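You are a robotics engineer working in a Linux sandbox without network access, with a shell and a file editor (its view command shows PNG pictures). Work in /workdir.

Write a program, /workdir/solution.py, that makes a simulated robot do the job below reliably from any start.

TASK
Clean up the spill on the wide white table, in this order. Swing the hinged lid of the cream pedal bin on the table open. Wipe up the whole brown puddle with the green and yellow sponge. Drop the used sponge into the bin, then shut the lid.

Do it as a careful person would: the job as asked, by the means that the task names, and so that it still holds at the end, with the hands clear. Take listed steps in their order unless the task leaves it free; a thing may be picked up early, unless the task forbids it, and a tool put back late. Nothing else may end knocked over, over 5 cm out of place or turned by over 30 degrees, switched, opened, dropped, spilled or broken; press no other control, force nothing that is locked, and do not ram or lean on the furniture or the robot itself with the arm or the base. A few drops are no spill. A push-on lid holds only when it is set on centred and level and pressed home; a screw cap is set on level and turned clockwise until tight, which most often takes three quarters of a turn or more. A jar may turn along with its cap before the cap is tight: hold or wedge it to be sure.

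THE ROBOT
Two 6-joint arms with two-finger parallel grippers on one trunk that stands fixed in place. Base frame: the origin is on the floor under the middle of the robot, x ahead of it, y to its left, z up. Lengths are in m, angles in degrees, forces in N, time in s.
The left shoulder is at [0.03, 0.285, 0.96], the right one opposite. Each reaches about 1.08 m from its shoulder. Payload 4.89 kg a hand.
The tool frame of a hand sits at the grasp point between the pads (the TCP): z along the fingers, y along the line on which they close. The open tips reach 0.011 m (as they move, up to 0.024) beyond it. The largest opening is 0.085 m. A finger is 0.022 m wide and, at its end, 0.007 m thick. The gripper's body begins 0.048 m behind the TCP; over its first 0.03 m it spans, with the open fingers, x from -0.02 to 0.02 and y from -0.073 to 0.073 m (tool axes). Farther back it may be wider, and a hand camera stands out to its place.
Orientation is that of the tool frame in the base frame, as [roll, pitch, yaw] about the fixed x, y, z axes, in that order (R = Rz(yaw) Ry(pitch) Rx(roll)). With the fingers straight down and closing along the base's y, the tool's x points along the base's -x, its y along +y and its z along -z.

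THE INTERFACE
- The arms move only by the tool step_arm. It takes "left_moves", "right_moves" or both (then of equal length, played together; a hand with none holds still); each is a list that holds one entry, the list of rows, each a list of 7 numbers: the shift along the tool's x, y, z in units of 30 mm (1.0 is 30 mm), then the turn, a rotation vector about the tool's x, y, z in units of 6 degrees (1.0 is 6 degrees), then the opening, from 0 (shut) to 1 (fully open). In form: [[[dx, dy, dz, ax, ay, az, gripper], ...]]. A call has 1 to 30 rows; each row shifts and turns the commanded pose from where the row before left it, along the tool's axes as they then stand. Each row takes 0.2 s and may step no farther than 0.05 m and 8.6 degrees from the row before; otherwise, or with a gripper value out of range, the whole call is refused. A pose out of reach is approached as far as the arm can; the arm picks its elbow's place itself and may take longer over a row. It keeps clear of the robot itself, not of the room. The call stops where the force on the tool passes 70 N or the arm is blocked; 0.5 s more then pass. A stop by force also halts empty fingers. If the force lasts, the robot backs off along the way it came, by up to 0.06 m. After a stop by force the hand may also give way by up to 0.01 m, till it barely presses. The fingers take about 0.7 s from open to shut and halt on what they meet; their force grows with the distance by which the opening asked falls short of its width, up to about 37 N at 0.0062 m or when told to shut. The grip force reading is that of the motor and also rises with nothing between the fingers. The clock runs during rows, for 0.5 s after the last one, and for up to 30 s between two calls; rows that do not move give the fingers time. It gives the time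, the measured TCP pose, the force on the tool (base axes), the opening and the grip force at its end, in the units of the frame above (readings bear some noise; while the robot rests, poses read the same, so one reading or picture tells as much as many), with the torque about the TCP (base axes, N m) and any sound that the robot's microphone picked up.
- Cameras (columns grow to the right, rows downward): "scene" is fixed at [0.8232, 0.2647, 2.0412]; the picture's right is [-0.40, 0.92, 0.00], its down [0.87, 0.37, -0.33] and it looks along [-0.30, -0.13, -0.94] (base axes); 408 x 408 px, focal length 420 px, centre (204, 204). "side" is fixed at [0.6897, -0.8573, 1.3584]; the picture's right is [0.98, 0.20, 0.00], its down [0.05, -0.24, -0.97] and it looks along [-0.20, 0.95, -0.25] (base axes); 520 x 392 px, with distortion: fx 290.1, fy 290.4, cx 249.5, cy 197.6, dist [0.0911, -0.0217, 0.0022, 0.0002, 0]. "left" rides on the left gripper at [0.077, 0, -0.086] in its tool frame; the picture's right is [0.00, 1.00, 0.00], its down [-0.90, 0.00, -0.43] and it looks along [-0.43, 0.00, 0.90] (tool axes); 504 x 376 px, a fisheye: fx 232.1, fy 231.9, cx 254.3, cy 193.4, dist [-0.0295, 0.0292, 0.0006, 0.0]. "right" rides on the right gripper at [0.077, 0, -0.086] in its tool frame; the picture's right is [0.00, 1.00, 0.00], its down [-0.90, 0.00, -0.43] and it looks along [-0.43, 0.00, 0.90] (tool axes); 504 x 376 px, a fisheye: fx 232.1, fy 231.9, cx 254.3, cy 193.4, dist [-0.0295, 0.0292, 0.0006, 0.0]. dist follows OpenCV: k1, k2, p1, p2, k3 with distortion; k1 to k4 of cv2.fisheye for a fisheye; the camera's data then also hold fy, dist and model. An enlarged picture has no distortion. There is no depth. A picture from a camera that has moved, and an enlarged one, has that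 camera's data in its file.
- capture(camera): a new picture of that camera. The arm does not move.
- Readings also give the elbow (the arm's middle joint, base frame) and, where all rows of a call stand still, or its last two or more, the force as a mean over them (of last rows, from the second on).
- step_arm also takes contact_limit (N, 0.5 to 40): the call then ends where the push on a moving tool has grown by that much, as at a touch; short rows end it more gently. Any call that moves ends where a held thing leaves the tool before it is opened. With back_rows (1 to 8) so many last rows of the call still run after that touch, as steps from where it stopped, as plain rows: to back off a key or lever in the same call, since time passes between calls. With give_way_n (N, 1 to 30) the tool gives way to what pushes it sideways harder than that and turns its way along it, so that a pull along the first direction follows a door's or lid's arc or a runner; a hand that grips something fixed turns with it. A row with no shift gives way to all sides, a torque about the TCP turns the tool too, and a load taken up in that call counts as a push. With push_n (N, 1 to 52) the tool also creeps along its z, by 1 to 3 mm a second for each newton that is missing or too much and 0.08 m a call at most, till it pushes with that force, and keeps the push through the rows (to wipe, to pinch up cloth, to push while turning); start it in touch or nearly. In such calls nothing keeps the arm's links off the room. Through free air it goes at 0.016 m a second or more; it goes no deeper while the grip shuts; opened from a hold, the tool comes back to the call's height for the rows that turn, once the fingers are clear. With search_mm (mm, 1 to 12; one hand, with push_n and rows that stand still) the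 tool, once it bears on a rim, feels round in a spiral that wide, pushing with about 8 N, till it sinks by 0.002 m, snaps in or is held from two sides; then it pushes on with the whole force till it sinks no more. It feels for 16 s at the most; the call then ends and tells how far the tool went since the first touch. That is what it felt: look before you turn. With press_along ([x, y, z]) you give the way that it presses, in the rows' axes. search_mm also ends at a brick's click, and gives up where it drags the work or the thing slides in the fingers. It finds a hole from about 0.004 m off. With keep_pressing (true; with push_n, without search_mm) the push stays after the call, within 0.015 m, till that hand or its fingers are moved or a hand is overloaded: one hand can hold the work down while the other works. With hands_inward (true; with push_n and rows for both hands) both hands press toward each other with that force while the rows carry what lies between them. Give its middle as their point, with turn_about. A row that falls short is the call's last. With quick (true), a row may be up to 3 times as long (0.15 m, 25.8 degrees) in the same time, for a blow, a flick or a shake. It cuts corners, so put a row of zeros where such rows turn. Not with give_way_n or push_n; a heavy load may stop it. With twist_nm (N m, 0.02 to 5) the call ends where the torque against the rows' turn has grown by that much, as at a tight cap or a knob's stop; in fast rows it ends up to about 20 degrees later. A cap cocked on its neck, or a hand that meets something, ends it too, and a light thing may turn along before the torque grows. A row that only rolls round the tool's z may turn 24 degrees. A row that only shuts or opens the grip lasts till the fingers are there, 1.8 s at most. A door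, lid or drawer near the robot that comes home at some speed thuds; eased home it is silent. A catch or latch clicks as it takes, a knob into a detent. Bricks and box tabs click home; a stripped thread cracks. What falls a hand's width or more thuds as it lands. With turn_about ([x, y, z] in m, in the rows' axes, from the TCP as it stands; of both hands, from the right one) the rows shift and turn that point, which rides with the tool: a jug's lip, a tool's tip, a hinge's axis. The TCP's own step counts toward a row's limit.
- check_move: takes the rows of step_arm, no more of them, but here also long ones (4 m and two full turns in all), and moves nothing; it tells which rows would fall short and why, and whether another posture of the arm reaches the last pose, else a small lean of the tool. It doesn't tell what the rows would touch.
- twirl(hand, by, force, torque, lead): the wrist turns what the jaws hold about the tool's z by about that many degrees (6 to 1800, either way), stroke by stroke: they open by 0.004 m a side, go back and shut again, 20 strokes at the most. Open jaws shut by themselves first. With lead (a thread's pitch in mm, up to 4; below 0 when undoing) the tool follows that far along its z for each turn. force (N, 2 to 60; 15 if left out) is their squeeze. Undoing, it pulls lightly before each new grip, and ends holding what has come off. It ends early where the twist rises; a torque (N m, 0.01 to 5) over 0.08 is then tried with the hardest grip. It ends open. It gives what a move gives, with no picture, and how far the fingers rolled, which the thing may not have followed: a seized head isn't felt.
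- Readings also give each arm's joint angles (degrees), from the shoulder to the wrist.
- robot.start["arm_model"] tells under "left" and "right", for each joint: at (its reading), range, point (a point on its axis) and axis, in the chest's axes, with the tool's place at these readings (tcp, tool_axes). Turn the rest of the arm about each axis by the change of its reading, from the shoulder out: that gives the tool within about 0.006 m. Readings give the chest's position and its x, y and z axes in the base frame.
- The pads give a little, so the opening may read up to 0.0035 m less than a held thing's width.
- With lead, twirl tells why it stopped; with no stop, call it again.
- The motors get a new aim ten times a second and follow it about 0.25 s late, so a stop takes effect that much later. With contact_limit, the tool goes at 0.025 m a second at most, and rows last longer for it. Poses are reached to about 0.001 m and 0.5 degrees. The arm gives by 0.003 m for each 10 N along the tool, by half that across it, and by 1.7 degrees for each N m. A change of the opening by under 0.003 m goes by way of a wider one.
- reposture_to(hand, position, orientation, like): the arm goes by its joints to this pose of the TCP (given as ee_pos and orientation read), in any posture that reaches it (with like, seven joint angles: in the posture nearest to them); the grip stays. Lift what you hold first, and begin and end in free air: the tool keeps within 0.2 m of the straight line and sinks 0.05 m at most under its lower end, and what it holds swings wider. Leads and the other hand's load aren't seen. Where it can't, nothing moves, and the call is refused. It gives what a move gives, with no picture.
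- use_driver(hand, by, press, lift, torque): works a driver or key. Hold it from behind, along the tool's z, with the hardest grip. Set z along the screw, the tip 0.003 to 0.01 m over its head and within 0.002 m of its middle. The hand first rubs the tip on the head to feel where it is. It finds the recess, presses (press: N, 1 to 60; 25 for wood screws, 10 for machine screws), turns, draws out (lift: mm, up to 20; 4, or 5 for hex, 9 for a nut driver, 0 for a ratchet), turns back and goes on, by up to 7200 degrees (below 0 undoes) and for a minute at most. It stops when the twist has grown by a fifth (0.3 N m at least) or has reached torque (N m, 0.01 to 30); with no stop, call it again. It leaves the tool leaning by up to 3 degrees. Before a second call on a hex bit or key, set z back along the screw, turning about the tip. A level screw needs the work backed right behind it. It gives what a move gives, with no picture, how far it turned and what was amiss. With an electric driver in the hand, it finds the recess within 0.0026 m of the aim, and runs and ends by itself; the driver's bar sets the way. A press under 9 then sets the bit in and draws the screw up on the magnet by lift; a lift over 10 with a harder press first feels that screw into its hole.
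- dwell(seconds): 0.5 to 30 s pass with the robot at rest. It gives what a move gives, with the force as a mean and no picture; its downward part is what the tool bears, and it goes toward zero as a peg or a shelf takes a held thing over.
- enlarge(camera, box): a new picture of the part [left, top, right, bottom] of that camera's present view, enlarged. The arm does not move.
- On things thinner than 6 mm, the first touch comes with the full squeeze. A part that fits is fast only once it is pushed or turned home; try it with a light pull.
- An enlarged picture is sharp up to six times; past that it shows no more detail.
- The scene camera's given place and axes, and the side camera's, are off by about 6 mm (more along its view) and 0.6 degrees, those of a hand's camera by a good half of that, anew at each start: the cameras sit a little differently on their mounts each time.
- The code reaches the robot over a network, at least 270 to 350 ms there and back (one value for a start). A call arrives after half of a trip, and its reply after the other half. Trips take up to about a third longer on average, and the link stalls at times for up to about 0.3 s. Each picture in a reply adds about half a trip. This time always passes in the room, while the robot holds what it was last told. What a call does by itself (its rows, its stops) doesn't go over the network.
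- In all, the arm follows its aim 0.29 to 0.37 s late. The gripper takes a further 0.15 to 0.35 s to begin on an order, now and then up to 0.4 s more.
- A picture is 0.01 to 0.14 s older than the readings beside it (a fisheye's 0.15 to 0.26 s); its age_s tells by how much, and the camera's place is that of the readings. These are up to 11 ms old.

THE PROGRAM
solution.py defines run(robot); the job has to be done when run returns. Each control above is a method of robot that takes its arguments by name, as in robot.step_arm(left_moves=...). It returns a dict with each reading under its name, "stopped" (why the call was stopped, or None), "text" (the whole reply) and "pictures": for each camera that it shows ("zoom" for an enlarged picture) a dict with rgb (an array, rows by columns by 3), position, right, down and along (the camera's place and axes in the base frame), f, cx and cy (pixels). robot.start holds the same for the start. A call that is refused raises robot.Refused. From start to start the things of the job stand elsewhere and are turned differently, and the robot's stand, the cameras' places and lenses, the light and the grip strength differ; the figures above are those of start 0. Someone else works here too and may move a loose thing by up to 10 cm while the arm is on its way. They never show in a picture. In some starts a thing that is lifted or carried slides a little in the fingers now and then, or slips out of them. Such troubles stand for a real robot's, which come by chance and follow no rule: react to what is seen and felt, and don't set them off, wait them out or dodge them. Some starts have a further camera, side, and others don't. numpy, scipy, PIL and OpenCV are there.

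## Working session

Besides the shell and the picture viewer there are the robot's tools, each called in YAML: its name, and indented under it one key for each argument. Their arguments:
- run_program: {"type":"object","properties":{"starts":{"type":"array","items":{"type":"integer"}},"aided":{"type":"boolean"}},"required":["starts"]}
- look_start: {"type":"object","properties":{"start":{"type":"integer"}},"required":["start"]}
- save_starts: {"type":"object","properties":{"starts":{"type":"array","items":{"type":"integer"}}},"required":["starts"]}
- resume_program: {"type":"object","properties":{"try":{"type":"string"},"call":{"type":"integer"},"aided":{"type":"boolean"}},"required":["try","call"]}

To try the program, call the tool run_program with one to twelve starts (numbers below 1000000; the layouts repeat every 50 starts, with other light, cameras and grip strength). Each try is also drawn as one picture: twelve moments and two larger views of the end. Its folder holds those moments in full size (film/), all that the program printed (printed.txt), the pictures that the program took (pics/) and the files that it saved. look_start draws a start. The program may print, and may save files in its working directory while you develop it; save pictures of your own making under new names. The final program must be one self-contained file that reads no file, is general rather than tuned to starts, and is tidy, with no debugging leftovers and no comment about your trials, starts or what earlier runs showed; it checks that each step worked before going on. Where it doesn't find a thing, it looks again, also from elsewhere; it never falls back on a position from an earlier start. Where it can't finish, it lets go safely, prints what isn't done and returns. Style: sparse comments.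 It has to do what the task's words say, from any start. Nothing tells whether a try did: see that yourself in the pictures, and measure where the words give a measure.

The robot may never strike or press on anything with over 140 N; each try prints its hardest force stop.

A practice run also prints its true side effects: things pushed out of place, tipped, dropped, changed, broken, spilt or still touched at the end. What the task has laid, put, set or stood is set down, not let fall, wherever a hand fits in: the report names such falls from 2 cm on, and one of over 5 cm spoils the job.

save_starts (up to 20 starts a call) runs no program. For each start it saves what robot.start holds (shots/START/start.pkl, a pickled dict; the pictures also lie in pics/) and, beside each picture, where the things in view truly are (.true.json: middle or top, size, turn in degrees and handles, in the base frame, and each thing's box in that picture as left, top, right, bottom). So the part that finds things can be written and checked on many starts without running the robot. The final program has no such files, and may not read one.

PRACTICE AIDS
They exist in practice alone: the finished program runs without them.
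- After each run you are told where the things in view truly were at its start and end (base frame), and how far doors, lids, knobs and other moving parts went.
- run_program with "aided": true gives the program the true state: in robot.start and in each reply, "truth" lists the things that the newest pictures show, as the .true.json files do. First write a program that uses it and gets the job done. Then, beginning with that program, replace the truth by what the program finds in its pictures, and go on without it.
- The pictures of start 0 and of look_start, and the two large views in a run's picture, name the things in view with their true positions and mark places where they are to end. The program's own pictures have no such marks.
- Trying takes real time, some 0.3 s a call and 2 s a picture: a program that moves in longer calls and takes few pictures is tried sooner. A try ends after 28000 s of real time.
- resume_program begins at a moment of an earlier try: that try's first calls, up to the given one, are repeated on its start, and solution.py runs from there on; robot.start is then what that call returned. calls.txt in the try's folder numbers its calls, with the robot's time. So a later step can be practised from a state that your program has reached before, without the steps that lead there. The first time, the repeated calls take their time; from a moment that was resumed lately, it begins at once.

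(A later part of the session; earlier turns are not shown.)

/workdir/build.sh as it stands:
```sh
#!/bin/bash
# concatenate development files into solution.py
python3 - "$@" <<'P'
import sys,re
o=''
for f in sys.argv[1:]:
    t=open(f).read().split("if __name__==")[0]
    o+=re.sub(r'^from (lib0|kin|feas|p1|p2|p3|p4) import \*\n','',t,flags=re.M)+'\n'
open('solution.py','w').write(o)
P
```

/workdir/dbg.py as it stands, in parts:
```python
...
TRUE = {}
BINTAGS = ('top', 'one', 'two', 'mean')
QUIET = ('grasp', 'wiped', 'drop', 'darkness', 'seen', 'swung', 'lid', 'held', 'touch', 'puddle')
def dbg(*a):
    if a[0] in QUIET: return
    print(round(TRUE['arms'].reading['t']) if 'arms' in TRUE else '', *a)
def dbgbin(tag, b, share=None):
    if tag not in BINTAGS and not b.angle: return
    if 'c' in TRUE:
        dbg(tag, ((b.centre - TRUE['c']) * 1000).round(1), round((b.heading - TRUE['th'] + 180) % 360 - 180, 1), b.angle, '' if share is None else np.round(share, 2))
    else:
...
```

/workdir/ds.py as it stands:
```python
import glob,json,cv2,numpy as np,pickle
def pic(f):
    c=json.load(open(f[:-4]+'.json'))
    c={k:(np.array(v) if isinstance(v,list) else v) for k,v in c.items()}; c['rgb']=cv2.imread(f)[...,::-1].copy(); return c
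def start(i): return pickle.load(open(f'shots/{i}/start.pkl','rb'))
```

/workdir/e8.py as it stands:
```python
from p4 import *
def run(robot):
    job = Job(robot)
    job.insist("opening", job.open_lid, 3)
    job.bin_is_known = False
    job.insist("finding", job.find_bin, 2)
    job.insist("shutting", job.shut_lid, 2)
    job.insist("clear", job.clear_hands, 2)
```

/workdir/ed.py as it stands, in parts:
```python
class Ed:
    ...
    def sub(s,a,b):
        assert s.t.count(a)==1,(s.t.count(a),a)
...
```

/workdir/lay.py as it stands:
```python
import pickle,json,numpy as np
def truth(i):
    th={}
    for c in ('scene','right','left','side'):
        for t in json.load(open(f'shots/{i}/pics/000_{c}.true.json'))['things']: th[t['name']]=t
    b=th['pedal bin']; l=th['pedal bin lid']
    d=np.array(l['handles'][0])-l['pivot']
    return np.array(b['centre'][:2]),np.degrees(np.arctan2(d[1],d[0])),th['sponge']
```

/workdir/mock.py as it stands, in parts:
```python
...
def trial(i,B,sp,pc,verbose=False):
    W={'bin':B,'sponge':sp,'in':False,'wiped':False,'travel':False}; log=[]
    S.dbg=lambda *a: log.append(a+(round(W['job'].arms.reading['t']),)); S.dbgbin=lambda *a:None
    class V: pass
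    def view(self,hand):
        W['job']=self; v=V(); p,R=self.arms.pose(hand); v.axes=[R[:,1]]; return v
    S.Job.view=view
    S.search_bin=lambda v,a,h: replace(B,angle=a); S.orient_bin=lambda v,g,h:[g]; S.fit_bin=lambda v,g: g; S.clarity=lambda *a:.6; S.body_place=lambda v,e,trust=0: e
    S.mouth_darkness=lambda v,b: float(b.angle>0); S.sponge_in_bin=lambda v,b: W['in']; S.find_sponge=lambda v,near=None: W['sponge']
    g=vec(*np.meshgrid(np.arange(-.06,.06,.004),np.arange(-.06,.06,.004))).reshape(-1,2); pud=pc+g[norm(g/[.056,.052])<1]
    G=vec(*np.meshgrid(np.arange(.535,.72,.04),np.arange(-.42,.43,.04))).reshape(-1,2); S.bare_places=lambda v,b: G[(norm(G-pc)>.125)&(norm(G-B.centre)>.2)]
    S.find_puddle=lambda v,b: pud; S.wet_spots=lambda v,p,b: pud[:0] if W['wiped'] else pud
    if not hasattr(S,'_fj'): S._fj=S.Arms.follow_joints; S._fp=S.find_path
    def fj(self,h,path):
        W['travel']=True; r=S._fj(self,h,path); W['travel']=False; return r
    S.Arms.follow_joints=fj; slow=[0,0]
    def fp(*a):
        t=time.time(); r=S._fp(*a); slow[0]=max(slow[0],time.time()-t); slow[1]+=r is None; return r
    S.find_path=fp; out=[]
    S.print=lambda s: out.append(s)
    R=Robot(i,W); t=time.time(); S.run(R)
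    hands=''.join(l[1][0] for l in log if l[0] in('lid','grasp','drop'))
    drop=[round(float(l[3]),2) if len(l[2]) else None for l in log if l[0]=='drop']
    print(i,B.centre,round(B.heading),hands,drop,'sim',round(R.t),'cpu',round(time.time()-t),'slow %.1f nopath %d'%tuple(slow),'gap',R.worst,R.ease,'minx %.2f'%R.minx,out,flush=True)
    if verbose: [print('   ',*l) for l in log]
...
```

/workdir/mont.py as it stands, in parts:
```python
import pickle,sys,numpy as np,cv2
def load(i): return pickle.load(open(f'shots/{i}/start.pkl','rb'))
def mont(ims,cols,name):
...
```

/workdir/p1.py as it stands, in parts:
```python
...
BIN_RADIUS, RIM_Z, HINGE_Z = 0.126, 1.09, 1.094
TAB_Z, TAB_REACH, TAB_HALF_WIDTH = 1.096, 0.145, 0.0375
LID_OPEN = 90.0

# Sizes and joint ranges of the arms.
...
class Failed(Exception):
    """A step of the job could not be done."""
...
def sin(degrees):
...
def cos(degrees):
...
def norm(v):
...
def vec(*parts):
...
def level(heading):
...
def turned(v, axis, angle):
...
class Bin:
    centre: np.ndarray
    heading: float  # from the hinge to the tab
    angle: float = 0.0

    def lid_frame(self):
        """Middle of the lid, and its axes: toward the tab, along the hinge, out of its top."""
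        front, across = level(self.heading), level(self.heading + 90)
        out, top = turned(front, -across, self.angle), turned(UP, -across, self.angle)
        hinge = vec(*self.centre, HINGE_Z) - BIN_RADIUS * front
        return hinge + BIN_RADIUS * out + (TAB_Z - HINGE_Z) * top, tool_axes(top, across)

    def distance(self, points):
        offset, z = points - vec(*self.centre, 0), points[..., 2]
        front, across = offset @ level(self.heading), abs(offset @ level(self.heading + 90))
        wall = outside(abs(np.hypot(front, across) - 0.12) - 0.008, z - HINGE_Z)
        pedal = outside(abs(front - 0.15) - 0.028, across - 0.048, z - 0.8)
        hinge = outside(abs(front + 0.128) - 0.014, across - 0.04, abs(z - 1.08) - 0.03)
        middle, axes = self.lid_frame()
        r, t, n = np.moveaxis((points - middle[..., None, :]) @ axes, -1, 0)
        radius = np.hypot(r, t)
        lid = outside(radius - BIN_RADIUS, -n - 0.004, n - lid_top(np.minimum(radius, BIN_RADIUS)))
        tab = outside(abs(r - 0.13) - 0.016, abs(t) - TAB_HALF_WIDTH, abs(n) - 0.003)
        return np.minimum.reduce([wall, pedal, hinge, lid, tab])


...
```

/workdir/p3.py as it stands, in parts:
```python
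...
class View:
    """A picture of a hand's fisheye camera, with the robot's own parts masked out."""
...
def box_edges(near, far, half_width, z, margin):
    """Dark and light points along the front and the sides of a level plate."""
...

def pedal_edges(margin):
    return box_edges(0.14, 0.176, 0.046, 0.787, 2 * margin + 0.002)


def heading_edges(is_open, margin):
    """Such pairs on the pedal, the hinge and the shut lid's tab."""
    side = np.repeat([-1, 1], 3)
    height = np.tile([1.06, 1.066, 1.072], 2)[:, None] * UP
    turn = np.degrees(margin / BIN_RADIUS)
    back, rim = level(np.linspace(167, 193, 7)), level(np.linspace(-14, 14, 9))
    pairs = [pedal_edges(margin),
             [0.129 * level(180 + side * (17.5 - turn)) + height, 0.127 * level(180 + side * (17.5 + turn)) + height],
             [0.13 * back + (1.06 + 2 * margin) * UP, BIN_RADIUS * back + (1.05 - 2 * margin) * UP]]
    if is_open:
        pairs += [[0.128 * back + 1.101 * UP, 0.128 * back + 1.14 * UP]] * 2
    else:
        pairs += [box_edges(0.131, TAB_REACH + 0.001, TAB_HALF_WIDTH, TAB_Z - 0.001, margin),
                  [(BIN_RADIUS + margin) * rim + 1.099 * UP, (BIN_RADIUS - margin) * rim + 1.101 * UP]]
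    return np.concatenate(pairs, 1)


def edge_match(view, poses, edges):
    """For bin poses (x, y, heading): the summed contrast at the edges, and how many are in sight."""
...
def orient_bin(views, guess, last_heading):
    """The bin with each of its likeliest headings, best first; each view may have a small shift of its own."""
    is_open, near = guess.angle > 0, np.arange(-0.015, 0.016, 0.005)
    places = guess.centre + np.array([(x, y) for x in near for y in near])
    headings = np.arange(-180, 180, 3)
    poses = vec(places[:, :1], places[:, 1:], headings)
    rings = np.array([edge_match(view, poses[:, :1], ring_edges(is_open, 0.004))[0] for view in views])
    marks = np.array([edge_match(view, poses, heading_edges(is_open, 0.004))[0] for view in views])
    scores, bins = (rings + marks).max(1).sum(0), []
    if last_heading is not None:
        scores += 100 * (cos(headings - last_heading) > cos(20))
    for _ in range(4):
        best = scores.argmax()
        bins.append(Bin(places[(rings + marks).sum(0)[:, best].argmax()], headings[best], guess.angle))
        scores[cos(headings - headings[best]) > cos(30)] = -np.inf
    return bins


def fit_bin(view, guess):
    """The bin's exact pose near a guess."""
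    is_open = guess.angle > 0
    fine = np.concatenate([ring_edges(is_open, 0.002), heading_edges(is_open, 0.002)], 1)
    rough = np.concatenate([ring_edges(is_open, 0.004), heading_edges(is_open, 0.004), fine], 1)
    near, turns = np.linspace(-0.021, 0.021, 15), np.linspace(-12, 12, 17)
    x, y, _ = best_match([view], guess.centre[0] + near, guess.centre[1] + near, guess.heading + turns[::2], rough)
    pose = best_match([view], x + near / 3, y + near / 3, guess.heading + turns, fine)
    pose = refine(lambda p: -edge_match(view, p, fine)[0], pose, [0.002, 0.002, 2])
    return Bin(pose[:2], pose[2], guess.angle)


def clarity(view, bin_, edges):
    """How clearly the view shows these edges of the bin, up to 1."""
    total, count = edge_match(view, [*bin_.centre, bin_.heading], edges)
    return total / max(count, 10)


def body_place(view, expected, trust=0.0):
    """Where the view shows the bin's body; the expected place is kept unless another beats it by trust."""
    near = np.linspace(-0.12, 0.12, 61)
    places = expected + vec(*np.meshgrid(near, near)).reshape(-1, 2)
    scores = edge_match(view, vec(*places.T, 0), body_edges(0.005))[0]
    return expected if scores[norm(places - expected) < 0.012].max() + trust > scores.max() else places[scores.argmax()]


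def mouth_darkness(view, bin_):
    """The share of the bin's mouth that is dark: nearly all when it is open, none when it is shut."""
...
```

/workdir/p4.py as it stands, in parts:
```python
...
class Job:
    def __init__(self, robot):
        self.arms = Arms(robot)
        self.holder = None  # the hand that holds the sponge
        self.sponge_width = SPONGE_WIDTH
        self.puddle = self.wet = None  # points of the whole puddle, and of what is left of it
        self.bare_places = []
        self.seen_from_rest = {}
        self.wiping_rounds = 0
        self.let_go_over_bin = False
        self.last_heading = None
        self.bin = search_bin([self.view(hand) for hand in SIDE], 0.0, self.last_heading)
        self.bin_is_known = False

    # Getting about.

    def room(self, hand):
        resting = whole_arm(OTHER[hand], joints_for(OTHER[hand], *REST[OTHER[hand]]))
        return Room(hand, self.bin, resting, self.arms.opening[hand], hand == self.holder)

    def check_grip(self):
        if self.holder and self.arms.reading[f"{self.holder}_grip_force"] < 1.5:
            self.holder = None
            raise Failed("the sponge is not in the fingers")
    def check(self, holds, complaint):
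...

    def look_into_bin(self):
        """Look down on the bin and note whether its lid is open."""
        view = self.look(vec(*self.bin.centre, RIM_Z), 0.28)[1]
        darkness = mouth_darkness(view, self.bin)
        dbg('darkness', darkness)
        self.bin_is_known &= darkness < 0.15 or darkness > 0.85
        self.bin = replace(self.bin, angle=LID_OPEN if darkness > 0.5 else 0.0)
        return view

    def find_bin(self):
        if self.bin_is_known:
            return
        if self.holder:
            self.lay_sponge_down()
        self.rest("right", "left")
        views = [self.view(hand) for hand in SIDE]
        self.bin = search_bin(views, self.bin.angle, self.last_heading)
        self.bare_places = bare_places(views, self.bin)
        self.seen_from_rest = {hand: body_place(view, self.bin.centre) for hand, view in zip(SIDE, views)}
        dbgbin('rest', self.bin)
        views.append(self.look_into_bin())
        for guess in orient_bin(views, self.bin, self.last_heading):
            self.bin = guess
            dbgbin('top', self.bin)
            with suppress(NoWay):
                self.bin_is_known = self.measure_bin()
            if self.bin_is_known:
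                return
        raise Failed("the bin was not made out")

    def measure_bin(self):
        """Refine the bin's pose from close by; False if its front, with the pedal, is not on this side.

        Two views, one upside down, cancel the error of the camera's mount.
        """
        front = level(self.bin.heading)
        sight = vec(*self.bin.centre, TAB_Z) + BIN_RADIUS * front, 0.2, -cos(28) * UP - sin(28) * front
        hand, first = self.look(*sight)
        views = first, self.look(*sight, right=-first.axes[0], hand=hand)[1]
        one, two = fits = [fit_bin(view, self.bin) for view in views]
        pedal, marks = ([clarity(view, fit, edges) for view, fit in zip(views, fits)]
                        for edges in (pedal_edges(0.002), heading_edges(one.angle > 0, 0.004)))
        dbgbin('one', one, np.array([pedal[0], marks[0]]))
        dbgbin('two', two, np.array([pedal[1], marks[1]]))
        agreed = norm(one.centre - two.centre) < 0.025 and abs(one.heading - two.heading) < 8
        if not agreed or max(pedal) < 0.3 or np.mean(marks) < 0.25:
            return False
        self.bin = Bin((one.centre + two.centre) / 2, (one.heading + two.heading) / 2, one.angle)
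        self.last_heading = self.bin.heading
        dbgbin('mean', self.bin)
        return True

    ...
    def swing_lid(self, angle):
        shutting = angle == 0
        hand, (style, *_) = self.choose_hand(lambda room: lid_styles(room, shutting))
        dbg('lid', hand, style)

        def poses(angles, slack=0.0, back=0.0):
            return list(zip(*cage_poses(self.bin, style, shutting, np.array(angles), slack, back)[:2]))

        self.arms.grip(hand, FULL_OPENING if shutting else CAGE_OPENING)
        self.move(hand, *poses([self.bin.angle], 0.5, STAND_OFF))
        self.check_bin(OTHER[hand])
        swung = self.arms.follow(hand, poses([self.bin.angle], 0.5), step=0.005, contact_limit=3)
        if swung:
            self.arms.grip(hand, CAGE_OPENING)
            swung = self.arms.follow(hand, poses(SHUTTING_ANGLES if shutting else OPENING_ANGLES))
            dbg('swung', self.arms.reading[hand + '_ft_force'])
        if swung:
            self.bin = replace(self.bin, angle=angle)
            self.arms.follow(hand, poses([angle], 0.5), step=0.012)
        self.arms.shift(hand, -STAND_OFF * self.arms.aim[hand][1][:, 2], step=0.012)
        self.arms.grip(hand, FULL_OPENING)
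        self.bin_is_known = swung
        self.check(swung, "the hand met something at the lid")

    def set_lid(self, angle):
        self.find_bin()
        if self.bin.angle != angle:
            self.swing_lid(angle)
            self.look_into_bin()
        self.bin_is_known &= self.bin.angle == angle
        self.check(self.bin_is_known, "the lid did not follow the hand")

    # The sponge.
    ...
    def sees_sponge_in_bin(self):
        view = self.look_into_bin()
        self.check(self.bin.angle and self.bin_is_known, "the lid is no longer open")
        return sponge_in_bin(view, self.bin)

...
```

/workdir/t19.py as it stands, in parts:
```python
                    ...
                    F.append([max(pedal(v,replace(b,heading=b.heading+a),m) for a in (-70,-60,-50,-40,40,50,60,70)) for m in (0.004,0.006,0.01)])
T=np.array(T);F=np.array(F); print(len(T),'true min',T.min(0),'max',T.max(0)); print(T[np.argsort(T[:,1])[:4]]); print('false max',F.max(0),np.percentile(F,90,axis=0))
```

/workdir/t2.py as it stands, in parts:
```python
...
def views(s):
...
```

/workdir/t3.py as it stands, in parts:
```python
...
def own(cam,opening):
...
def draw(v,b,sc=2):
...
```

```bash
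cd /workdir && grep -n "bin_is_known" p4.py && python3 - <<'E'
from ed import Ed
with Ed('p1.py') as e:
    e.sub('''    angle: float = 0.0

    def lid_frame''','''    angle: float = 0.0
    doubt: float = 0.0  # further margin while its pose is not measured

    def lid_frame''')
    e.sub("return np.minimum.reduce([wall, pedal, hinge, lid, tab])","return np.minimum.reduce([wall, pedal, hinge, lid, tab]) - self.doubt")
with Ed('p3.py') as e:
    e.sub('''        scores += 100 * (cos(headings - last_heading) > cos(20))
''','''        scores[cos(headings - last_heading).argmax()] = np.inf
''')
    e.sub('''        bins.append(Bin(places[(rings + marks).sum(0)[:, best].argmax()], headings[best], guess.angle))
''','''        place = places[(rings + marks).sum(0)[:, best].argmax()]
        bins.append(Bin(place, headings[best], guess.angle, doubt=0.02))
''')
with Ed('p4.py') as e:
    e.sub('''        self.bin_is_known = False

    # Getting about.''','''
    # Getting about.''')
    e.sub('''    def look_into_bin(self):''','''    def doubt_bin(self, reason):
        self.bin = replace(self.bin, doubt=0.04)
        raise Failed(reason)

    def look_into_bin(self):''')
    e.sub('''        self.bin_is_known &= darkness < 0.15 or darkness > 0.85
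        self.bin = replace(self.bin, angle=LID_OPEN if darkness > 0.5 else 0.0)
''','''        self.bin = replace(self.bin, angle=LID_OPEN if darkness > 0.5 else 0.0)
        if not (darkness < 0.15 or darkness > 0.85 or self.bin.doubt):
            self.doubt_bin("the bin's mouth is not where it was")
''')
    e.sub('''        if self.bin_is_known:
            return
        if self.holder:''','''        if not self.bin.doubt:
            return
        if self.holder:''')
    e.sub('''                self.bin_is_known = self.measure_bin()
            if self.bin_is_known:
                return
''','''                if self.measure_bin():
                    return
''')
    e.sub('''            self.bin_is_known = False
            raise Failed("the bin is not where it was")
''','''            self.doubt_bin("the bin is not where it was")
''')
    e.sub('''        self.bin_is_known = swung
        self.check(swung, "the hand met something at the lid")
''','''        if not swung:
            self.doubt_bin("the hand met something at the lid")
''')
    e.sub('''        self.bin_is_known &= self.bin.angle == angle
        self.check(self.bin_is_known, "the lid did not follow the hand")
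''','''        if self.bin.angle != angle:
            self.doubt_bin("the lid did not follow the hand")
''')
    e.sub("self.check(self.bin.angle and self.bin_is_known, ","self.check(self.bin.angle, ")
with Ed('e8.py') as e:
    e.sub("job.bin_is_known = False","job.bin = replace(job.bin, doubt=0.04)")
with Ed('mock.py') as e:
    e.sub("replace(B,angle=a);","replace(B,angle=a,doubt=0.02);")
E
grep -n "bin_is_known" p4.py; ./build.sh p1.py p2.py p3.py dbg.py p4.py e8.py
```

```text
26:        self.bin_is_known = False
114:        self.bin_is_known &= darkness < 0.15 or darkness > 0.85
119:        if self.bin_is_known:
134:                self.bin_is_known = self.measure_bin()
135:            if self.bin_is_known:
165:            self.bin_is_known = False
189:        self.bin_is_known = swung
197:        self.bin_is_known &= self.bin.angle == angle
198:        self.check(self.bin_is_known, "the lid did not follow the hand")
208:        self.check(self.bin.angle and self.bin_is_known, "the lid is no longer open")
```

run_program:
  starts: [35,4,15,21]
  aided: true

```text
start 35: the program ran to its end; ended at 205 s after 54 calls; force stops 0; side effects: sponge was laid on the spill, not wiped over it; picture: runs/019_start35/film.png
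truly, at the start (base frame, m): pedal bin lid middle [0.597, 0.229, 1.108], turned to -0.0 degrees (shut 0.0, open 94.0); sponge middle [0.513, -0.465, 0.761]; pedal bin middle [0.597, 0.23, 0.917], turned -17.0 degrees
truly, at the end (base frame, m): pedal bin lid middle [0.597, 0.229, 1.108], turned to -0.0 degrees (shut 0.0, open 94.0); sponge middle [0.513, -0.465, 0.761]; pedal bin middle [0.597, 0.23, 0.917], turned -17.0 degrees
truly, parts that move: pedal bin lid turns from 0 (shut) to 94 (open) degrees: -0 at the start, -0 to 90.1 on the way, -0 at the end; ultraviolet torch button slides from 0 (shut) to 2 (open) mm: -0 at the start, -0 to -0 on the way, -0 at the end; pedal turns from 0 (shut) to 6 (open) degrees: -0 at the start, -0 to -0 on the way, -0 at the end
25 top [ 8. -7.] 178.8 0.0 
38 one [ 2.7 -6.5] -178.0 0.0 [0.09 0.5 ]
38 two [-6.  0.] -178.4 0.0 [0.1 0.5]
38 top [ 8. -2.] -127.2 0.0 
52 one [-0.5  2.8] -135.0 0.0 [0.05 0.27]
52 two [ 4.1 -7.2] -135.9 0.0 [0.08 0.3 ]
52 top [ 8. -7.] -1.2 0.0 
69 one [ 0.  -3.6] -0.3 0.0 [0.75 0.72]
69 two [2.3 7.7] 0.0 0.0 [0.87 0.9 ]
69 mean [1.2 2. ] -0.1 0.0 
120 rest [ 8. -4.] -1.2 90.0 
131 top [ 3. -4.] -1.2 90.0 
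147 one [ 1.7 -4.2] 1.1 90.0 [0.73 0.56]
147 two [2.2 8.4] 1.5 90.0 [0.85 0.86]
147 mean [2.  2.1] 1.3 90.0

start 4: the program ran to its end; ended at 156 s after 45 calls; force stops 0; side effects: sponge was laid on the spill, not wiped over it; picture: runs/019_start4/film.png
truly, at the start (base frame, m): pedal bin lid middle [0.637, 0.373, 1.108], turned to -0.0 degrees (shut 0.0, open 94.0); sponge middle [0.855, -0.173, 0.761]; pedal bin middle [0.638, 0.373, 0.917], turned -67.0 degrees
truly, at the end (base frame, m): pedal bin lid middle [0.637, 0.373, 1.108], turned to -0.0 degrees (shut 0.0, open 94.0); sponge middle [0.855, -0.173, 0.761]; pedal bin middle [0.638, 0.373, 0.917], turned -67.0 degrees
truly, parts that move: pedal bin lid turns from 0 (shut) to 94 (open) degrees: -0 at the start, -0 to 89.7 on the way, -0 at the end; pedal turns from 0 (shut) to 6 (open) degrees: -0 at the start, -0 to -0 on the way, -0 at the end
24 top [4. 4.] 1.3 0.0 
36 one [ 4.  -0.6] -0.0 0.0 [0.65 0.65]
36 two [-1.9  2.6] 0.6 0.0 [0.68 0.69]
36 mean [1. 1.] 0.3 0.0 
80 rest [-1.  7.] 1.3 90.0 
90 top [-1.  2.] 1.3 90.0 
102 one [ 4.6 -0.7] -1.3 90.0 [0.63 0.66]
102 two [-0.9  2.3] -0.1 90.0 [0.67 0.71]
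102 mean [1.9 0.8] -0.7 90.0

start 15: the program ran to its end; ended at 214 s after 57 calls; force stops 0; side effects: shop bin was pushed out of place; sponge was laid on the spill, not wiped over it; picture: runs/019_start15/film.png
truly, at the start (base frame, m): pedal bin lid middle [0.612, 0.327, 1.108], turned to -0.0 degrees (shut 0.0, open 94.0); sponge middle [0.75, -0.139, 0.761]; pedal bin middle [0.611, 0.327, 0.917], turned 98.0 degrees
truly, at the end (base frame, m): pedal bin lid middle [0.543, 0.322, 1.108], turned to -0.0 degrees (shut 0.0, open 94.0); sponge middle [0.75, -0.139, 0.761]; pedal bin middle [0.542, 0.321, 0.917], turned 134.0 degrees
truly, parts that move: pedal bin lid turns from 0 (shut) to 94 (open) degrees: -0 at the start, -0 to 89.8 on the way, -0 at the end; pedal turns from 0 (shut) to 6 (open) degrees: -0 at the start, -0 to -0 on the way, -0 at the end; ultraviolet torch button slides from 0 (shut) to 2 (open) mm: -0 at the start, -0 to -0 on the way, -0 at the end
25 top [12. -3.] 3.7 0.0 
38 one [-2.7 -2.4] -0.6 0.0 [0.36 0.57]
38 two [-0.3  4.6] -0.3 0.0 [-0.36  0.31]
38 mean [-1.5  1.1] -0.4 0.0 
82 rest [ 7. -3.] 0.7 90.0 
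92 top [ 7. -3.] 0.7 90.0 
106 one [-2.7 -5. ] 12.0 90.0 [0.35 0.46]
106 two [-1.5  3.3] 2.4 90.0 [0.81 0.84]
106 top [ 7. -3.] -29.3 90.0 
122 one [-6.5  1.1] -8.9 90.0 [0.37 0.38]
122 two [0.7 1.9] -17.1 90.0 [0.42 0.41]
122 top [7. 2.] -92.3 90.0 
131     #36 stop: stopped in row 14 (left hand): the arm was blocked (forearm on something outside); the commanded pose is now the measured one
131     #36 TRUE pedal bin [0.611 0.327 0.917] [0.548 0.33  0.917]
While finding: the left arm was stopped on its way.
136 rest [-57.   2.] 0.7 90.0 
146 top [-57.   2.] 0.7 90.0 
164 one [-70.5   0.8] 14.7 90.0 [0.31 0.36]
164 two [-63.    5.1] 12.5 90.0 [0.27 0.3 ]
164 mean [-66.8   2.9] 13.6 90.0 
188     #50 TRUE pedal bin [0.548 0.33  0.917] [0.543 0.323 0.918]
200     #54 heard: thud

start 21: the program ran to its end; ended at 153 s after 43 calls; force stops 0; side effects: sponge was laid on the spill, not wiped over it; picture: runs/019_start21/film.png
truly, at the start (base frame, m): pedal bin lid middle [0.706, 0.306, 1.108], turned to -0.0 degrees (shut 0.0, open 94.0); sponge middle [0.739, -0.398, 0.761]; pedal bin middle [0.706, 0.305, 0.917], turned -178.0 degrees
truly, at the end (base frame, m): pedal bin lid middle [0.706, 0.306, 1.108], turned to -0.0 degrees (shut 0.0, open 94.0); sponge middle [0.739, -0.398, 0.761]; pedal bin middle [0.706, 0.305, 0.917], turned -178.0 degrees
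truly, parts that move: pedal bin lid turns from 0 (shut) to 94 (open) degrees: -0 at the start, -0 to 89.8 on the way, -0 at the end; ultraviolet torch button slides from 0 (shut) to 2 (open) mm: -0 at the start, -0 to -0 on the way, -0 at the end; pedal turns from 0 (shut) to 6 (open) degrees: -0 at the start, -0 to -0 on the way, -0 at the end
26 top [0. 0.] 1.5 0.0 
38 one [-1.9 -5.7] -0.0 0.0 [0.68 0.45]
38 two [ 1.2 -0.1] 0.2 0.0 [0.72 0.51]
38 mean [-0.4 -2.9] 0.1 0.0 
79 rest [0. 0.] 1.5 90.0 
92 top [0. 0.] 1.5 90.0 
104 one [-1.  -0.9] -1.2 90.0 [0.74 0.76]
104 two [-1. -6.] -0.0 90.0 [0.72 0.78]
104 mean [-1.  -3.5] -0.6 90.0
```

```bash
cd /workdir && cat > t20.py <<'E'
from t3 import *
import sys
ims=[]
for d in sys.argv[1:]:
    s=int(d.split('start')[1]); c,th,_=truth(s%50); n=0
    for f in sorted(glob.glob(d+'/pics/*_[lr]*.png'))[4:]:
        cam=pic(f); v=View(cam,own(cam,0.085))
        w=vec(*c,TAB_Z)+BIN_RADIUS*level(th)-v.eye
        if norm(w)<0.4 and norm(w/norm(w)-turned(v.axes[2],v.axes[0],14))<0.1:
            ang=90.*(mouth_darkness(v,Bin(c,th))>0.5)
            b=fit_bin(v,Bin(c,th,ang)); im=draw(v,b,2); ims.append(im[:700,150:850]); print(f,v.eye,round(b.heading-th,1),(b.centre-c)*1000)
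mont(ims[:4],2,'v/m.png')
E
python3 t20.py runs/019_start15
```

```text
runs/019_start15/pics/014_left.png [0.802 0.379 1.287] -0.6 [-2.687 -2.459]
runs/019_start15/pics/017_left.png [0.712 0.323 1.292] -0.3 [-0.329  4.623]
runs/019_start15/pics/042_left.png [0.791 0.378 1.292] 12.0 [-2.724 -4.972]
runs/019_start15/pics/045_left.png [0.713 0.346 1.293] 1.5 [-0.683  2.82 ]
```

View /workdir/v/m.png

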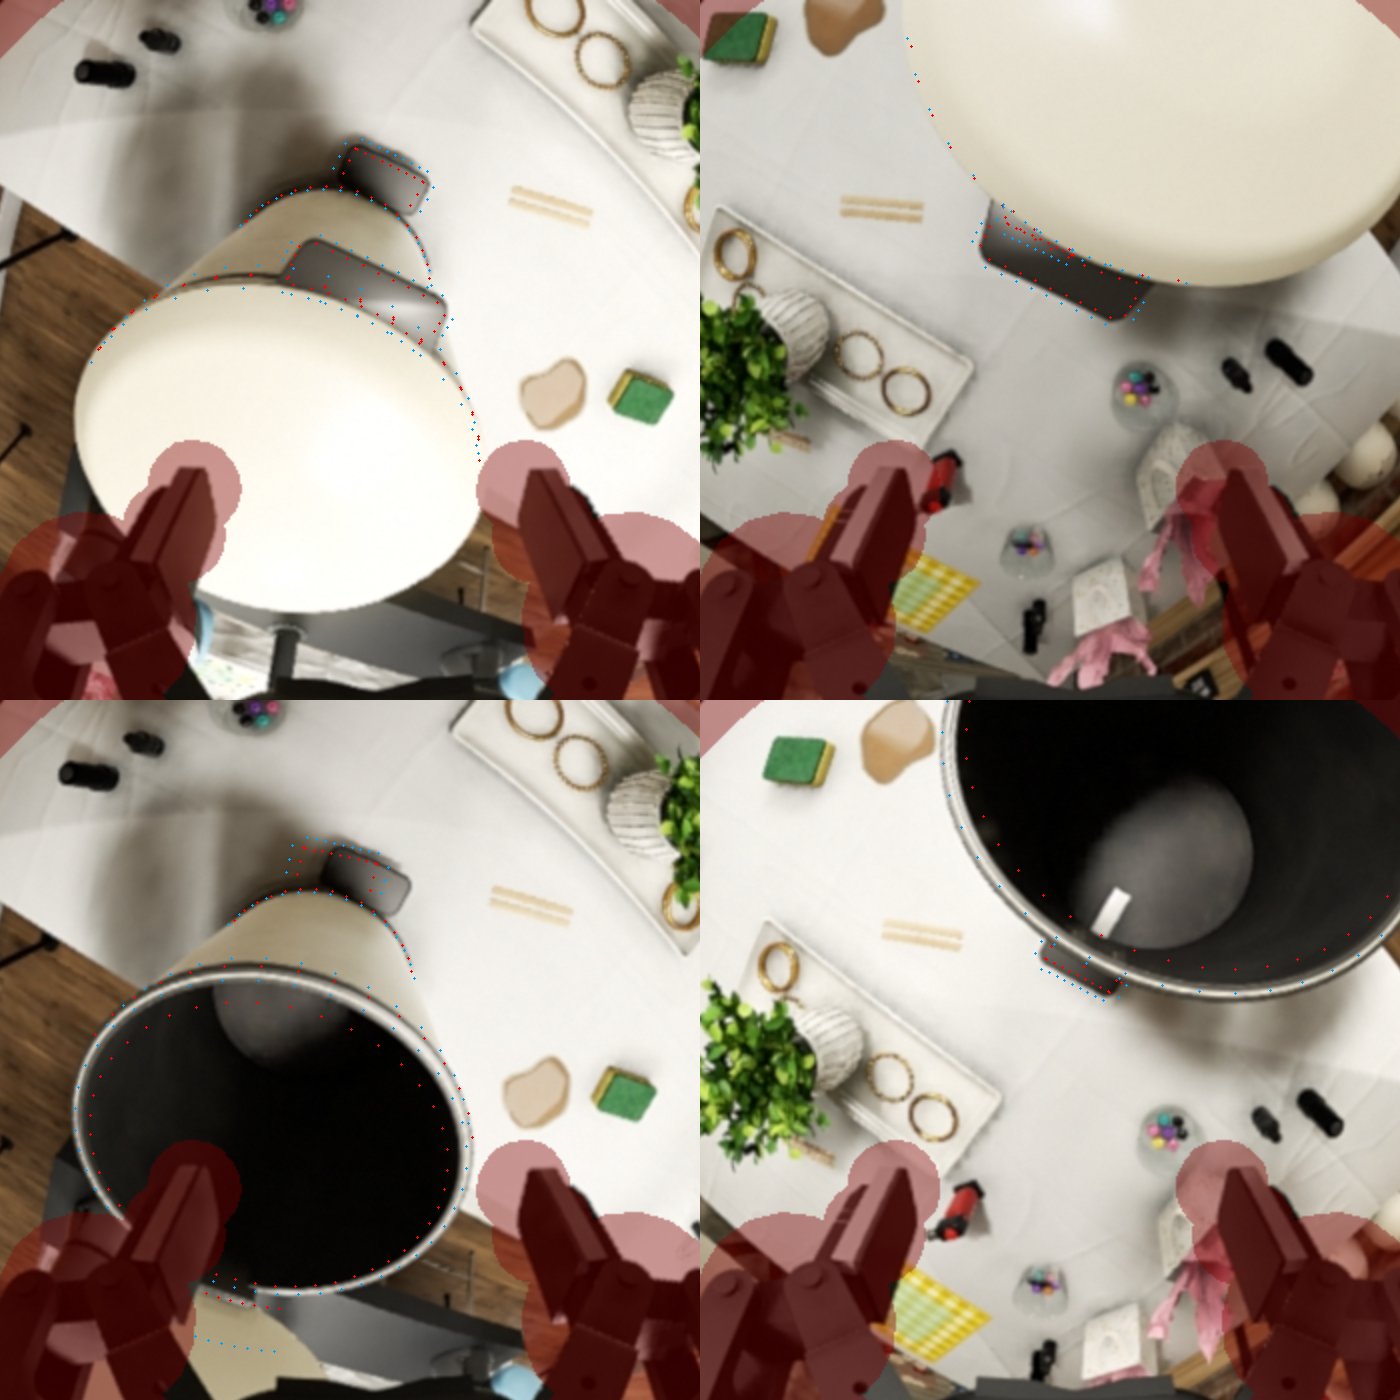

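```bash
cd /workdir && cat > t22.py <<'E'
"""collect close views -> pickle"""
from t3 import *
import pickle
out=[]
for d in sorted(glob.glob('runs/01[2-9]*')):
    s=int(d.split('start')[1]); c,th,_=truth(s%50); n=0
    fs=sorted(glob.glob(d+'/pics/*_[lr]*.png'))[4:]
    if d=='runs/019_start15': fs=[f for f in fs if int(f.split('/')[-1][:3])<50]
    if d=='runs/018_start35': fs=[f for f in fs if int(f.split('/')[-1][:3])<46]
    for f in fs:
        cam=json.load(open(f[:-4]+'.json')); eye=np.array(cam['position']); ax=turned(np.array(cam['along']),np.array(cam['right']),14)
        for k in (0,180,-127):
            w=vec(*c,TAB_Z)+BIN_RADIUS*level(th+k)-eye
            if norm(w)<0.4 and norm(w/norm(w)-ax)<0.1:
                cam=pic(f); v=View(cam,own(cam,0.085)); ang=90.*(mouth_darkness(v,Bin(c,th))>0.5)
                if ang and not d.startswith('runs/019'): continue
                out.append((f,s,k,ang,c,th)); break
pickle.dump(out,open('v/close.pkl','wb')); print(len(out),[sum(o[2]==k for o in out) for k in (0,180,-127)],sum(o[3]>0 for o in out))
E
sed -i '2a import json' t22.py; time python3 t22.py
cat > t23.py <<'E'
from t3 import *
import pickle
def edges(i,o):
    e=box_edges(0.14,0.176,0.046,0.787,1.0); mid=e.mean(0); out=(e[1]-e[0])/2
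    return np.array([mid-i*out,mid+o*out])
def best(v,b,E,span=0.006):
    n=np.linspace(-span,span,7); P=np.array([(b.centre[0]+x,b.centre[1]+y,b.heading) for x in n for y in n])
    t,c=edge_match(v,P,E); return (t/np.maximum(c,10)).max()
V=[(0.006,0.006,0),(0.006,0.006,0.006),(0.002,0.004,0.006),(0.002,0.003,0.006),(0.0015,0.002,0.006),(0.003,0.003,0.006)]
T=[];F=[];B=[];names=[]
for f,s,k,ang,c,th in pickle.load(open('v/close.pkl','rb')):
    cam=pic(f); v=View(cam,own(cam,0.085)); b=fit_bin(v,Bin(c,th+k,ang))
    if ang: b=replace(b,heading=th)
    o=[best(v,b,edges(i,o),sp) for i,o,sp in V]
    if k: B.append(o); continue
    T.append(o); names.append((f,ang,round(float((v.eye[:2]-c)@level(th)[:2]),3)))
    F.append([max(best(v,replace(b,heading=b.heading+a),edges(i,o),sp) for a in (-70,-60,-50,-40,40,50,60,70)) for i,o,sp in V])
T,F,B=map(np.array,(T,F,B))
for i in np.argsort(T[:,2])[:10]: print(names[i],T[i])
print('true 10%',np.percentile(T,10,axis=0)); print('back max',B.max(0)); print('false max',F.max(0),'90%',np.percentile(F,90,axis=0))
E
time python3 t23.py
```

```text
110 [98, 10, 2] 8
('runs/019_start15/pics/017_left.png', np.float64(0.0), 0.099) [-0.356 -0.214 -0.132 -0.103 -0.064 -0.128]
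('runs/017_start25/pics/017_left.png', np.float64(0.0), 0.093) [-0.077  0.     0.     0.     0.     0.   ]
('runs/017_start39/pics/017_left.png', np.float64(0.0), 0.118) [-0.087  0.288  0.2    0.112  0.045  0.103]
('runs/019_start15/pics/014_left.png', np.float64(0.0), 0.197) [0.362 0.673 0.523 0.49  0.427 0.518]
('runs/013_start70019/pics/017_left.png', np.float64(0.0), 0.139) [0.553 0.627 0.536 0.517 0.455 0.535]
('runs/014_start106/pics/017_left.png', np.float64(0.0), 0.22) [0.689 0.689 0.557 0.508 0.403 0.564]
('runs/014_start107/pics/017_left.png', np.float64(0.0), 0.219) [0.637 0.637 0.559 0.534 0.453 0.581]
('runs/012_start16/pics/017_left.png', np.float64(0.0), 0.099) [0.542 0.627 0.581 0.568 0.508 0.597]
('runs/019_start15/pics/042_left.png', np.float64(90.0), 0.185) [0.437 0.701 0.59  0.559 0.487 0.565]
('runs/014_start107/pics/014_left.png', np.float64(0.0), 0.218) [0.657 0.665 0.592 0.566 0.482 0.596]
true 10% [0.564 0.665 0.593 0.569 0.485 0.595]
back max [0.126 0.184 0.104 0.091 0.067 0.106]
false max [0.374 0.401 0.306 0.302 0.272 0.306] 90% [0.157 0.195 0.118 0.101 0.074 0.119]
real	0m4.092s
user	0m4.085s
sys	0m0.076s

real	1m43.944s
user	1m33.511s
sys	0m10.575s
```

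```bash
cd /workdir && python3 - <<'E'
from ed import Ed
with Ed('p3.py') as e:
    a=e.t
    e.sub(a[a.index("def clarity("):a.index("def body_place(")],'''def find_pedal(view, bin_):
    """How clearly the pedal's thin dark outline shows near its place, up to 1, and the heading it gives."""
    shift, heading = (a.ravel() for a in np.meshgrid(np.linspace(-0.007, 0.005, 7), bin_.heading + np.arange(-15, 16)))
    poses = vec(bin_.centre[0] + shift * cos(heading), bin_.centre[1] + shift * sin(heading), heading)
    total, count = edge_match(view, poses, box_edges(*PEDAL, 0.003))
    support = total / np.maximum(count, 10)
    return support.max(), heading[support.argmax()]


''')
    e.sub('''def pedal_edges(margin):
    return box_edges(0.14, 0.176, 0.046, 0.787, 2 * margin + 0.002)


''','')
    e.sub("pairs = [pedal_edges(margin),","pairs = [box_edges(*PEDAL, 2 * margin + 0.002),")
    e.sub("    for _ in range(4):\n","    for _ in range(1 if is_open else 4):  # a wrong guess would lead the arm into an open lid\n")
with Ed('p1.py') as e:
    e.sub("LID_OPEN = 90.0\n","PEDAL = 0.14, 0.177, 0.047, 0.787  # near and far edge, half width, height\nLID_OPEN = 90.0\n")
with Ed('p4.py') as e:
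    a=e.t
    e.sub(a[a.index("        pedal, marks = ("):a.index("        self.last_heading = self.bin.heading")],'''        support, by_pedal = max(map(find_pedal, views, fits))
        heading = np.median([one.heading, two.heading, by_pedal])
        dbgbin('one', one, find_pedal(views[0], one) - np.array([0, one.heading]))
        dbgbin('two', two, find_pedal(views[1], two) - np.array([0, two.heading]))
        if support < 0.35 or abs(heading - by_pedal) > 5 or norm(one.centre - two.centre) > 0.025:
            return False
        self.bin = Bin((one.centre + two.centre) / 2, heading, one.angle)
''')
    e.sub("self.last_heading = self.bin.heading","self.last_heading = heading")
with Ed('mock.py') as e:
    e.sub("S.clarity=lambda *a:.6","S.find_pedal=lambda v,b:(.6,b.heading)")
E
cat > t23.py <<'E'
from t3 import *
import pickle
T=[];F=[];B=[];names=[]
for f,s,k,ang,c,th in pickle.load(open('v/close.pkl','rb')):
    cam=pic(f); v=View(cam,own(cam,0.085)); b=fit_bin(v,Bin(c,th+k,ang)); p=find_pedal(v,b)
    if k: B.append(p[0]); continue
    T.append([p[0],p[1]-th,b.heading-th]); names.append((f,ang,round(float((v.eye[:2]-c)@level(th)[:2]),3)))
    F.append(max(find_pedal(v,replace(b,heading=b.heading+a))[0] for a in (-90,-60,-45,45,60,90)))
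T,F,B=map(np.array,(T,F,B))
for i in np.argsort(T[:,0])[:6]: print(names[i],T[i])
ok=T[:,0]>.35; print('pedal heading err',T[ok,1].std(),abs(T[ok,1]).max(),'fit',np.sort(abs(T[:,2]))[-5:])
print('back max',B.max(0)); print('false',np.sort(F)[-6:])
E
python3 t23.py; ./build.sh p1.py p2.py p3.py dbg.py p4.py e8.py
```

```text
('runs/019_start15/pics/017_left.png', np.float64(0.0), 0.099) [ -0.073 -13.222  -0.222]
('runs/017_start25/pics/017_left.png', np.float64(0.0), 0.093) [  0.    -13.795   1.205]
('runs/017_start39/pics/017_left.png', np.float64(0.0), 0.118) [0.045 5.239 1.239]
('runs/019_start15/pics/014_left.png', np.float64(0.0), 0.197) [ 0.53  -0.797 -0.797]
('runs/013_start70019/pics/017_left.png', np.float64(0.0), 0.139) [ 0.532 -0.763 -0.763]
('runs/014_start106/pics/017_left.png', np.float64(0.0), 0.22) [ 0.543 -1.57  -0.57 ]
pedal heading err 0.6858957371131036 2.670358250670077 fit [ 1.34   1.426  1.497  1.67  12.001]
back max 0.10121901035308838
false [0.277 0.294 0.316 0.321 0.321 0.335]
```

```bash
cd /workdir && sed -i 's/range(1 if is_open else 4)/range(1 if is_open else 6)/' p3.py && ./build.sh p1.py p2.py p3.py dbg.py p4.py e8.py
```

```text
(no output)
```

run_program:
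  starts: [15,25,30,9]
  aided: true

```text
start 15: the program ran to its end; ended at 164 s after 43 calls; force stops 0; side effects: sponge was laid on the spill, not wiped over it; picture: runs/020_start15/film.png
truly, at the start (base frame, m): pedal bin lid middle [0.612, 0.327, 1.108], turned to -0.0 degrees (shut 0.0, open 94.0); sponge middle [0.75, -0.139, 0.761]; pedal bin middle [0.611, 0.327, 0.917], turned 98.0 degrees
truly, at the end (base frame, m): pedal bin lid middle [0.612, 0.327, 1.108], turned to -0.0 degrees (shut 0.0, open 94.0); sponge middle [0.75, -0.139, 0.761]; pedal bin middle [0.611, 0.327, 0.917], turned 98.0 degrees
truly, parts that move: pedal bin lid turns from 0 (shut) to 94 (open) degrees: -0 at the start, -0 to 89.6 on the way, -0 at the end; pedal turns from 0 (shut) to 6 (open) degrees: -0 at the start, -0 to -0 on the way, -0 at the end; ultraviolet torch button slides from 0 (shut) to 2 (open) mm: -0 at the start, -0 to -0 on the way, -0 at the end
26 top [12. -8.] 0.7 0.0 
40 one [-2.9 -2.1] -0.8 0.0 [0.53 0.  ]
40 two [ 0.6 -0.5] 2.2 0.0 [  0.09 -15.  ]
40 mean [-1.2 -1.3] -0.8 0.0 
88 rest [ 7. -3.] 0.7 90.0 
99 top [ 7. -3.] 0.7 90.0 
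113 one [-2.7 -4.6] 11.1 90.0 [  0.56 -11.  ]
113 two [-3.5  2.7] 2.8 90.0 [ 0.8 -2. ]
113 mean [-3.1 -0.9] 2.8 90.0

start 25: the program ran to its end; ended at 162 s after 43 calls; force stops 0; side effects: sponge was laid on the spill, not wiped over it; picture: runs/020_start25/film.png
truly, at the start (base frame, m): pedal bin lid middle [0.6, 0.242, 1.108], turned to -0.0 degrees (shut 0.0, open 94.0); sponge middle [0.847, -0.3, 0.761]; pedal bin middle [0.599, 0.242, 0.917], turned 106.0 degrees
truly, at the end (base frame, m): pedal bin lid middle [0.6, 0.242, 1.108], turned to -0.0 degrees (shut 0.0, open 94.0); sponge middle [0.847, -0.3, 0.761]; pedal bin middle [0.599, 0.242, 0.917], turned 106.0 degrees
truly, parts that move: pedal bin lid turns from 0 (shut) to 94 (open) degrees: -0 at the start, -0 to 89.6 on the way, -0 at the end; pedal turns from 0 (shut) to 6 (open) degrees: -0 at the start, -0 to -0 on the way, -0 at the end
27 top [3. 2.] -0.7 0.0 
41 one [-2. -0.] -0.4 0.0 [0.62 0.  ]
41 two [ 0.5 -1.4] 0.4 0.0 [ 0.01 14.  ]
41 mean [-0.7 -0.7] -0.4 0.0 
87 rest [0. 2.] -0.7 90.0 
97 top [0. 2.] -0.7 90.0 
112 one [-2.8 -2.1] 2.4 90.0 [ 0.62 -1.  ]
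112 two [-2.  -2.6] -9.9 90.0 [0.83 9.  ]
112 mean [-2.4 -2.3] -0.9 90.0

start 30: the program ran to its end; ended at 165 s after 45 calls; force stops 0; side effects: sponge was laid on the spill, not wiped over it; picture: runs/020_start30/film.png
truly, at the start (base frame, m): pedal bin lid middle [0.691, 0.351, 1.108], turned to -0.0 degrees (shut 0.0, open 94.0); sponge middle [0.831, -0.128, 0.761]; pedal bin middle [0.692, 0.351, 0.917], turned -93.0 degrees
truly, at the end (base frame, m): pedal bin lid middle [0.691, 0.351, 1.108], turned to -0.0 degrees (shut 0.0, open 94.0); sponge middle [0.831, -0.128, 0.761]; pedal bin middle [0.692, 0.351, 0.917], turned -93.0 degrees
truly, parts that move: pedal bin lid turns from 0 (shut) to 94 (open) degrees: -0 at the start, -0 to 89.6 on the way, -0 at the end; pedal turns from 0 (shut) to 6 (open) degrees: -0 at the start, -0 to -0 on the way, -0 at the end
25 top [6. 0.] -5.5 0.0 
39 one [ 4.5 -0.3] 0.9 0.0 [ 0.71 -1.  ]
39 two [-1.4 -0.1] 0.6 0.0 [0.68 0.  ]
39 mean [ 1.5 -0.2] 0.6 0.0 
86 rest [6. 5.] 0.5 90.0 
96 top [1. 5.] 0.5 90.0 
109 one [5.6 1.3] 1.4 90.0 [ 0.75 -1.  ]
109 two [-0.3 -1.5] -1.1 90.0 [0.73 1.  ]
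109 mean [ 2.6 -0.1] 0.4 90.0

start 9: the program ran to its end; ended at 162 s after 43 calls; force stops 0; side effects: sponge was laid on the spill, not wiped over it; picture: runs/020_start9/film.png
truly, at the start (base frame, m): pedal bin lid middle [0.61, 0.452, 1.108], turned to -0.0 degrees (shut 0.0, open 94.0); sponge middle [0.873, -0.256, 0.761]; pedal bin middle [0.61, 0.451, 0.917], turned -179.0 degrees
truly, at the end (base frame, m): pedal bin lid middle [0.61, 0.452, 1.108], turned to -0.0 degrees (shut 0.0, open 94.0); sponge middle [0.873, -0.256, 0.761]; pedal bin middle [0.61, 0.451, 0.917], turned -179.0 degrees
truly, parts that move: pedal bin lid turns from 0 (shut) to 94 (open) degrees: -0 at the start, -0 to 90.2 on the way, -0 at the end; pedal turns from 0 (shut) to 6 (open) degrees: -0 at the start, -0 to -0 on the way, -0 at the end; ultraviolet torch button slides from 0 (shut) to 2 (open) mm: -0 at the start, -0 to -0 on the way, -0 at the end
24 top [0. 4.] -0.4 0.0 
38 one [0.7 1.3] -0.0 0.0 [0.68 1.  ]
38 two [-0.6 -4.9] 0.3 0.0 [0.68 0.  ]
38 mean [ 0.1 -1.8] 0.3 0.0 
84 rest [0. 4.] -0.4 90.0 
97 top [0. 4.] -0.4 90.0 
111 one [ 0.9 -5.9] 0.6 90.0 [0.73 0.  ]
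111 two [0.4 0.6] 0.1 90.0 [0.65 1.  ]
111 mean [ 0.7 -2.7] 0.6 90.0
```

```bash
cd /workdir && python3 - <<'E'
from ed import Ed
with Ed('p3.py') as e:
    e.sub("np.linspace(-12, 12, 17)","np.linspace(-12, 12, 17) * (not is_open)")
with Ed('p4.py') as e:
    e.sub("heading = np.median([one.heading, two.heading, by_pedal])","heading = by_pedal if self.bin.angle else np.median([one.heading, two.heading, by_pedal])")
    e.sub("> 0.025:\n            return False","> 0.025:\n            dbg('rejected', support, heading - by_pedal)\n            return False")
    e.sub("dbgbin('mean', self.bin)","dbgbin('mean', self.bin, support)")
with Ed('dbg.py') as e:
    e.sub("BINTAGS = ('top', 'one', 'two', 'mean')","BINTAGS = ('mean',)")
E
./build.sh p1.py p2.py p3.py dbg.py p4.py
```

```text
(no output)
```

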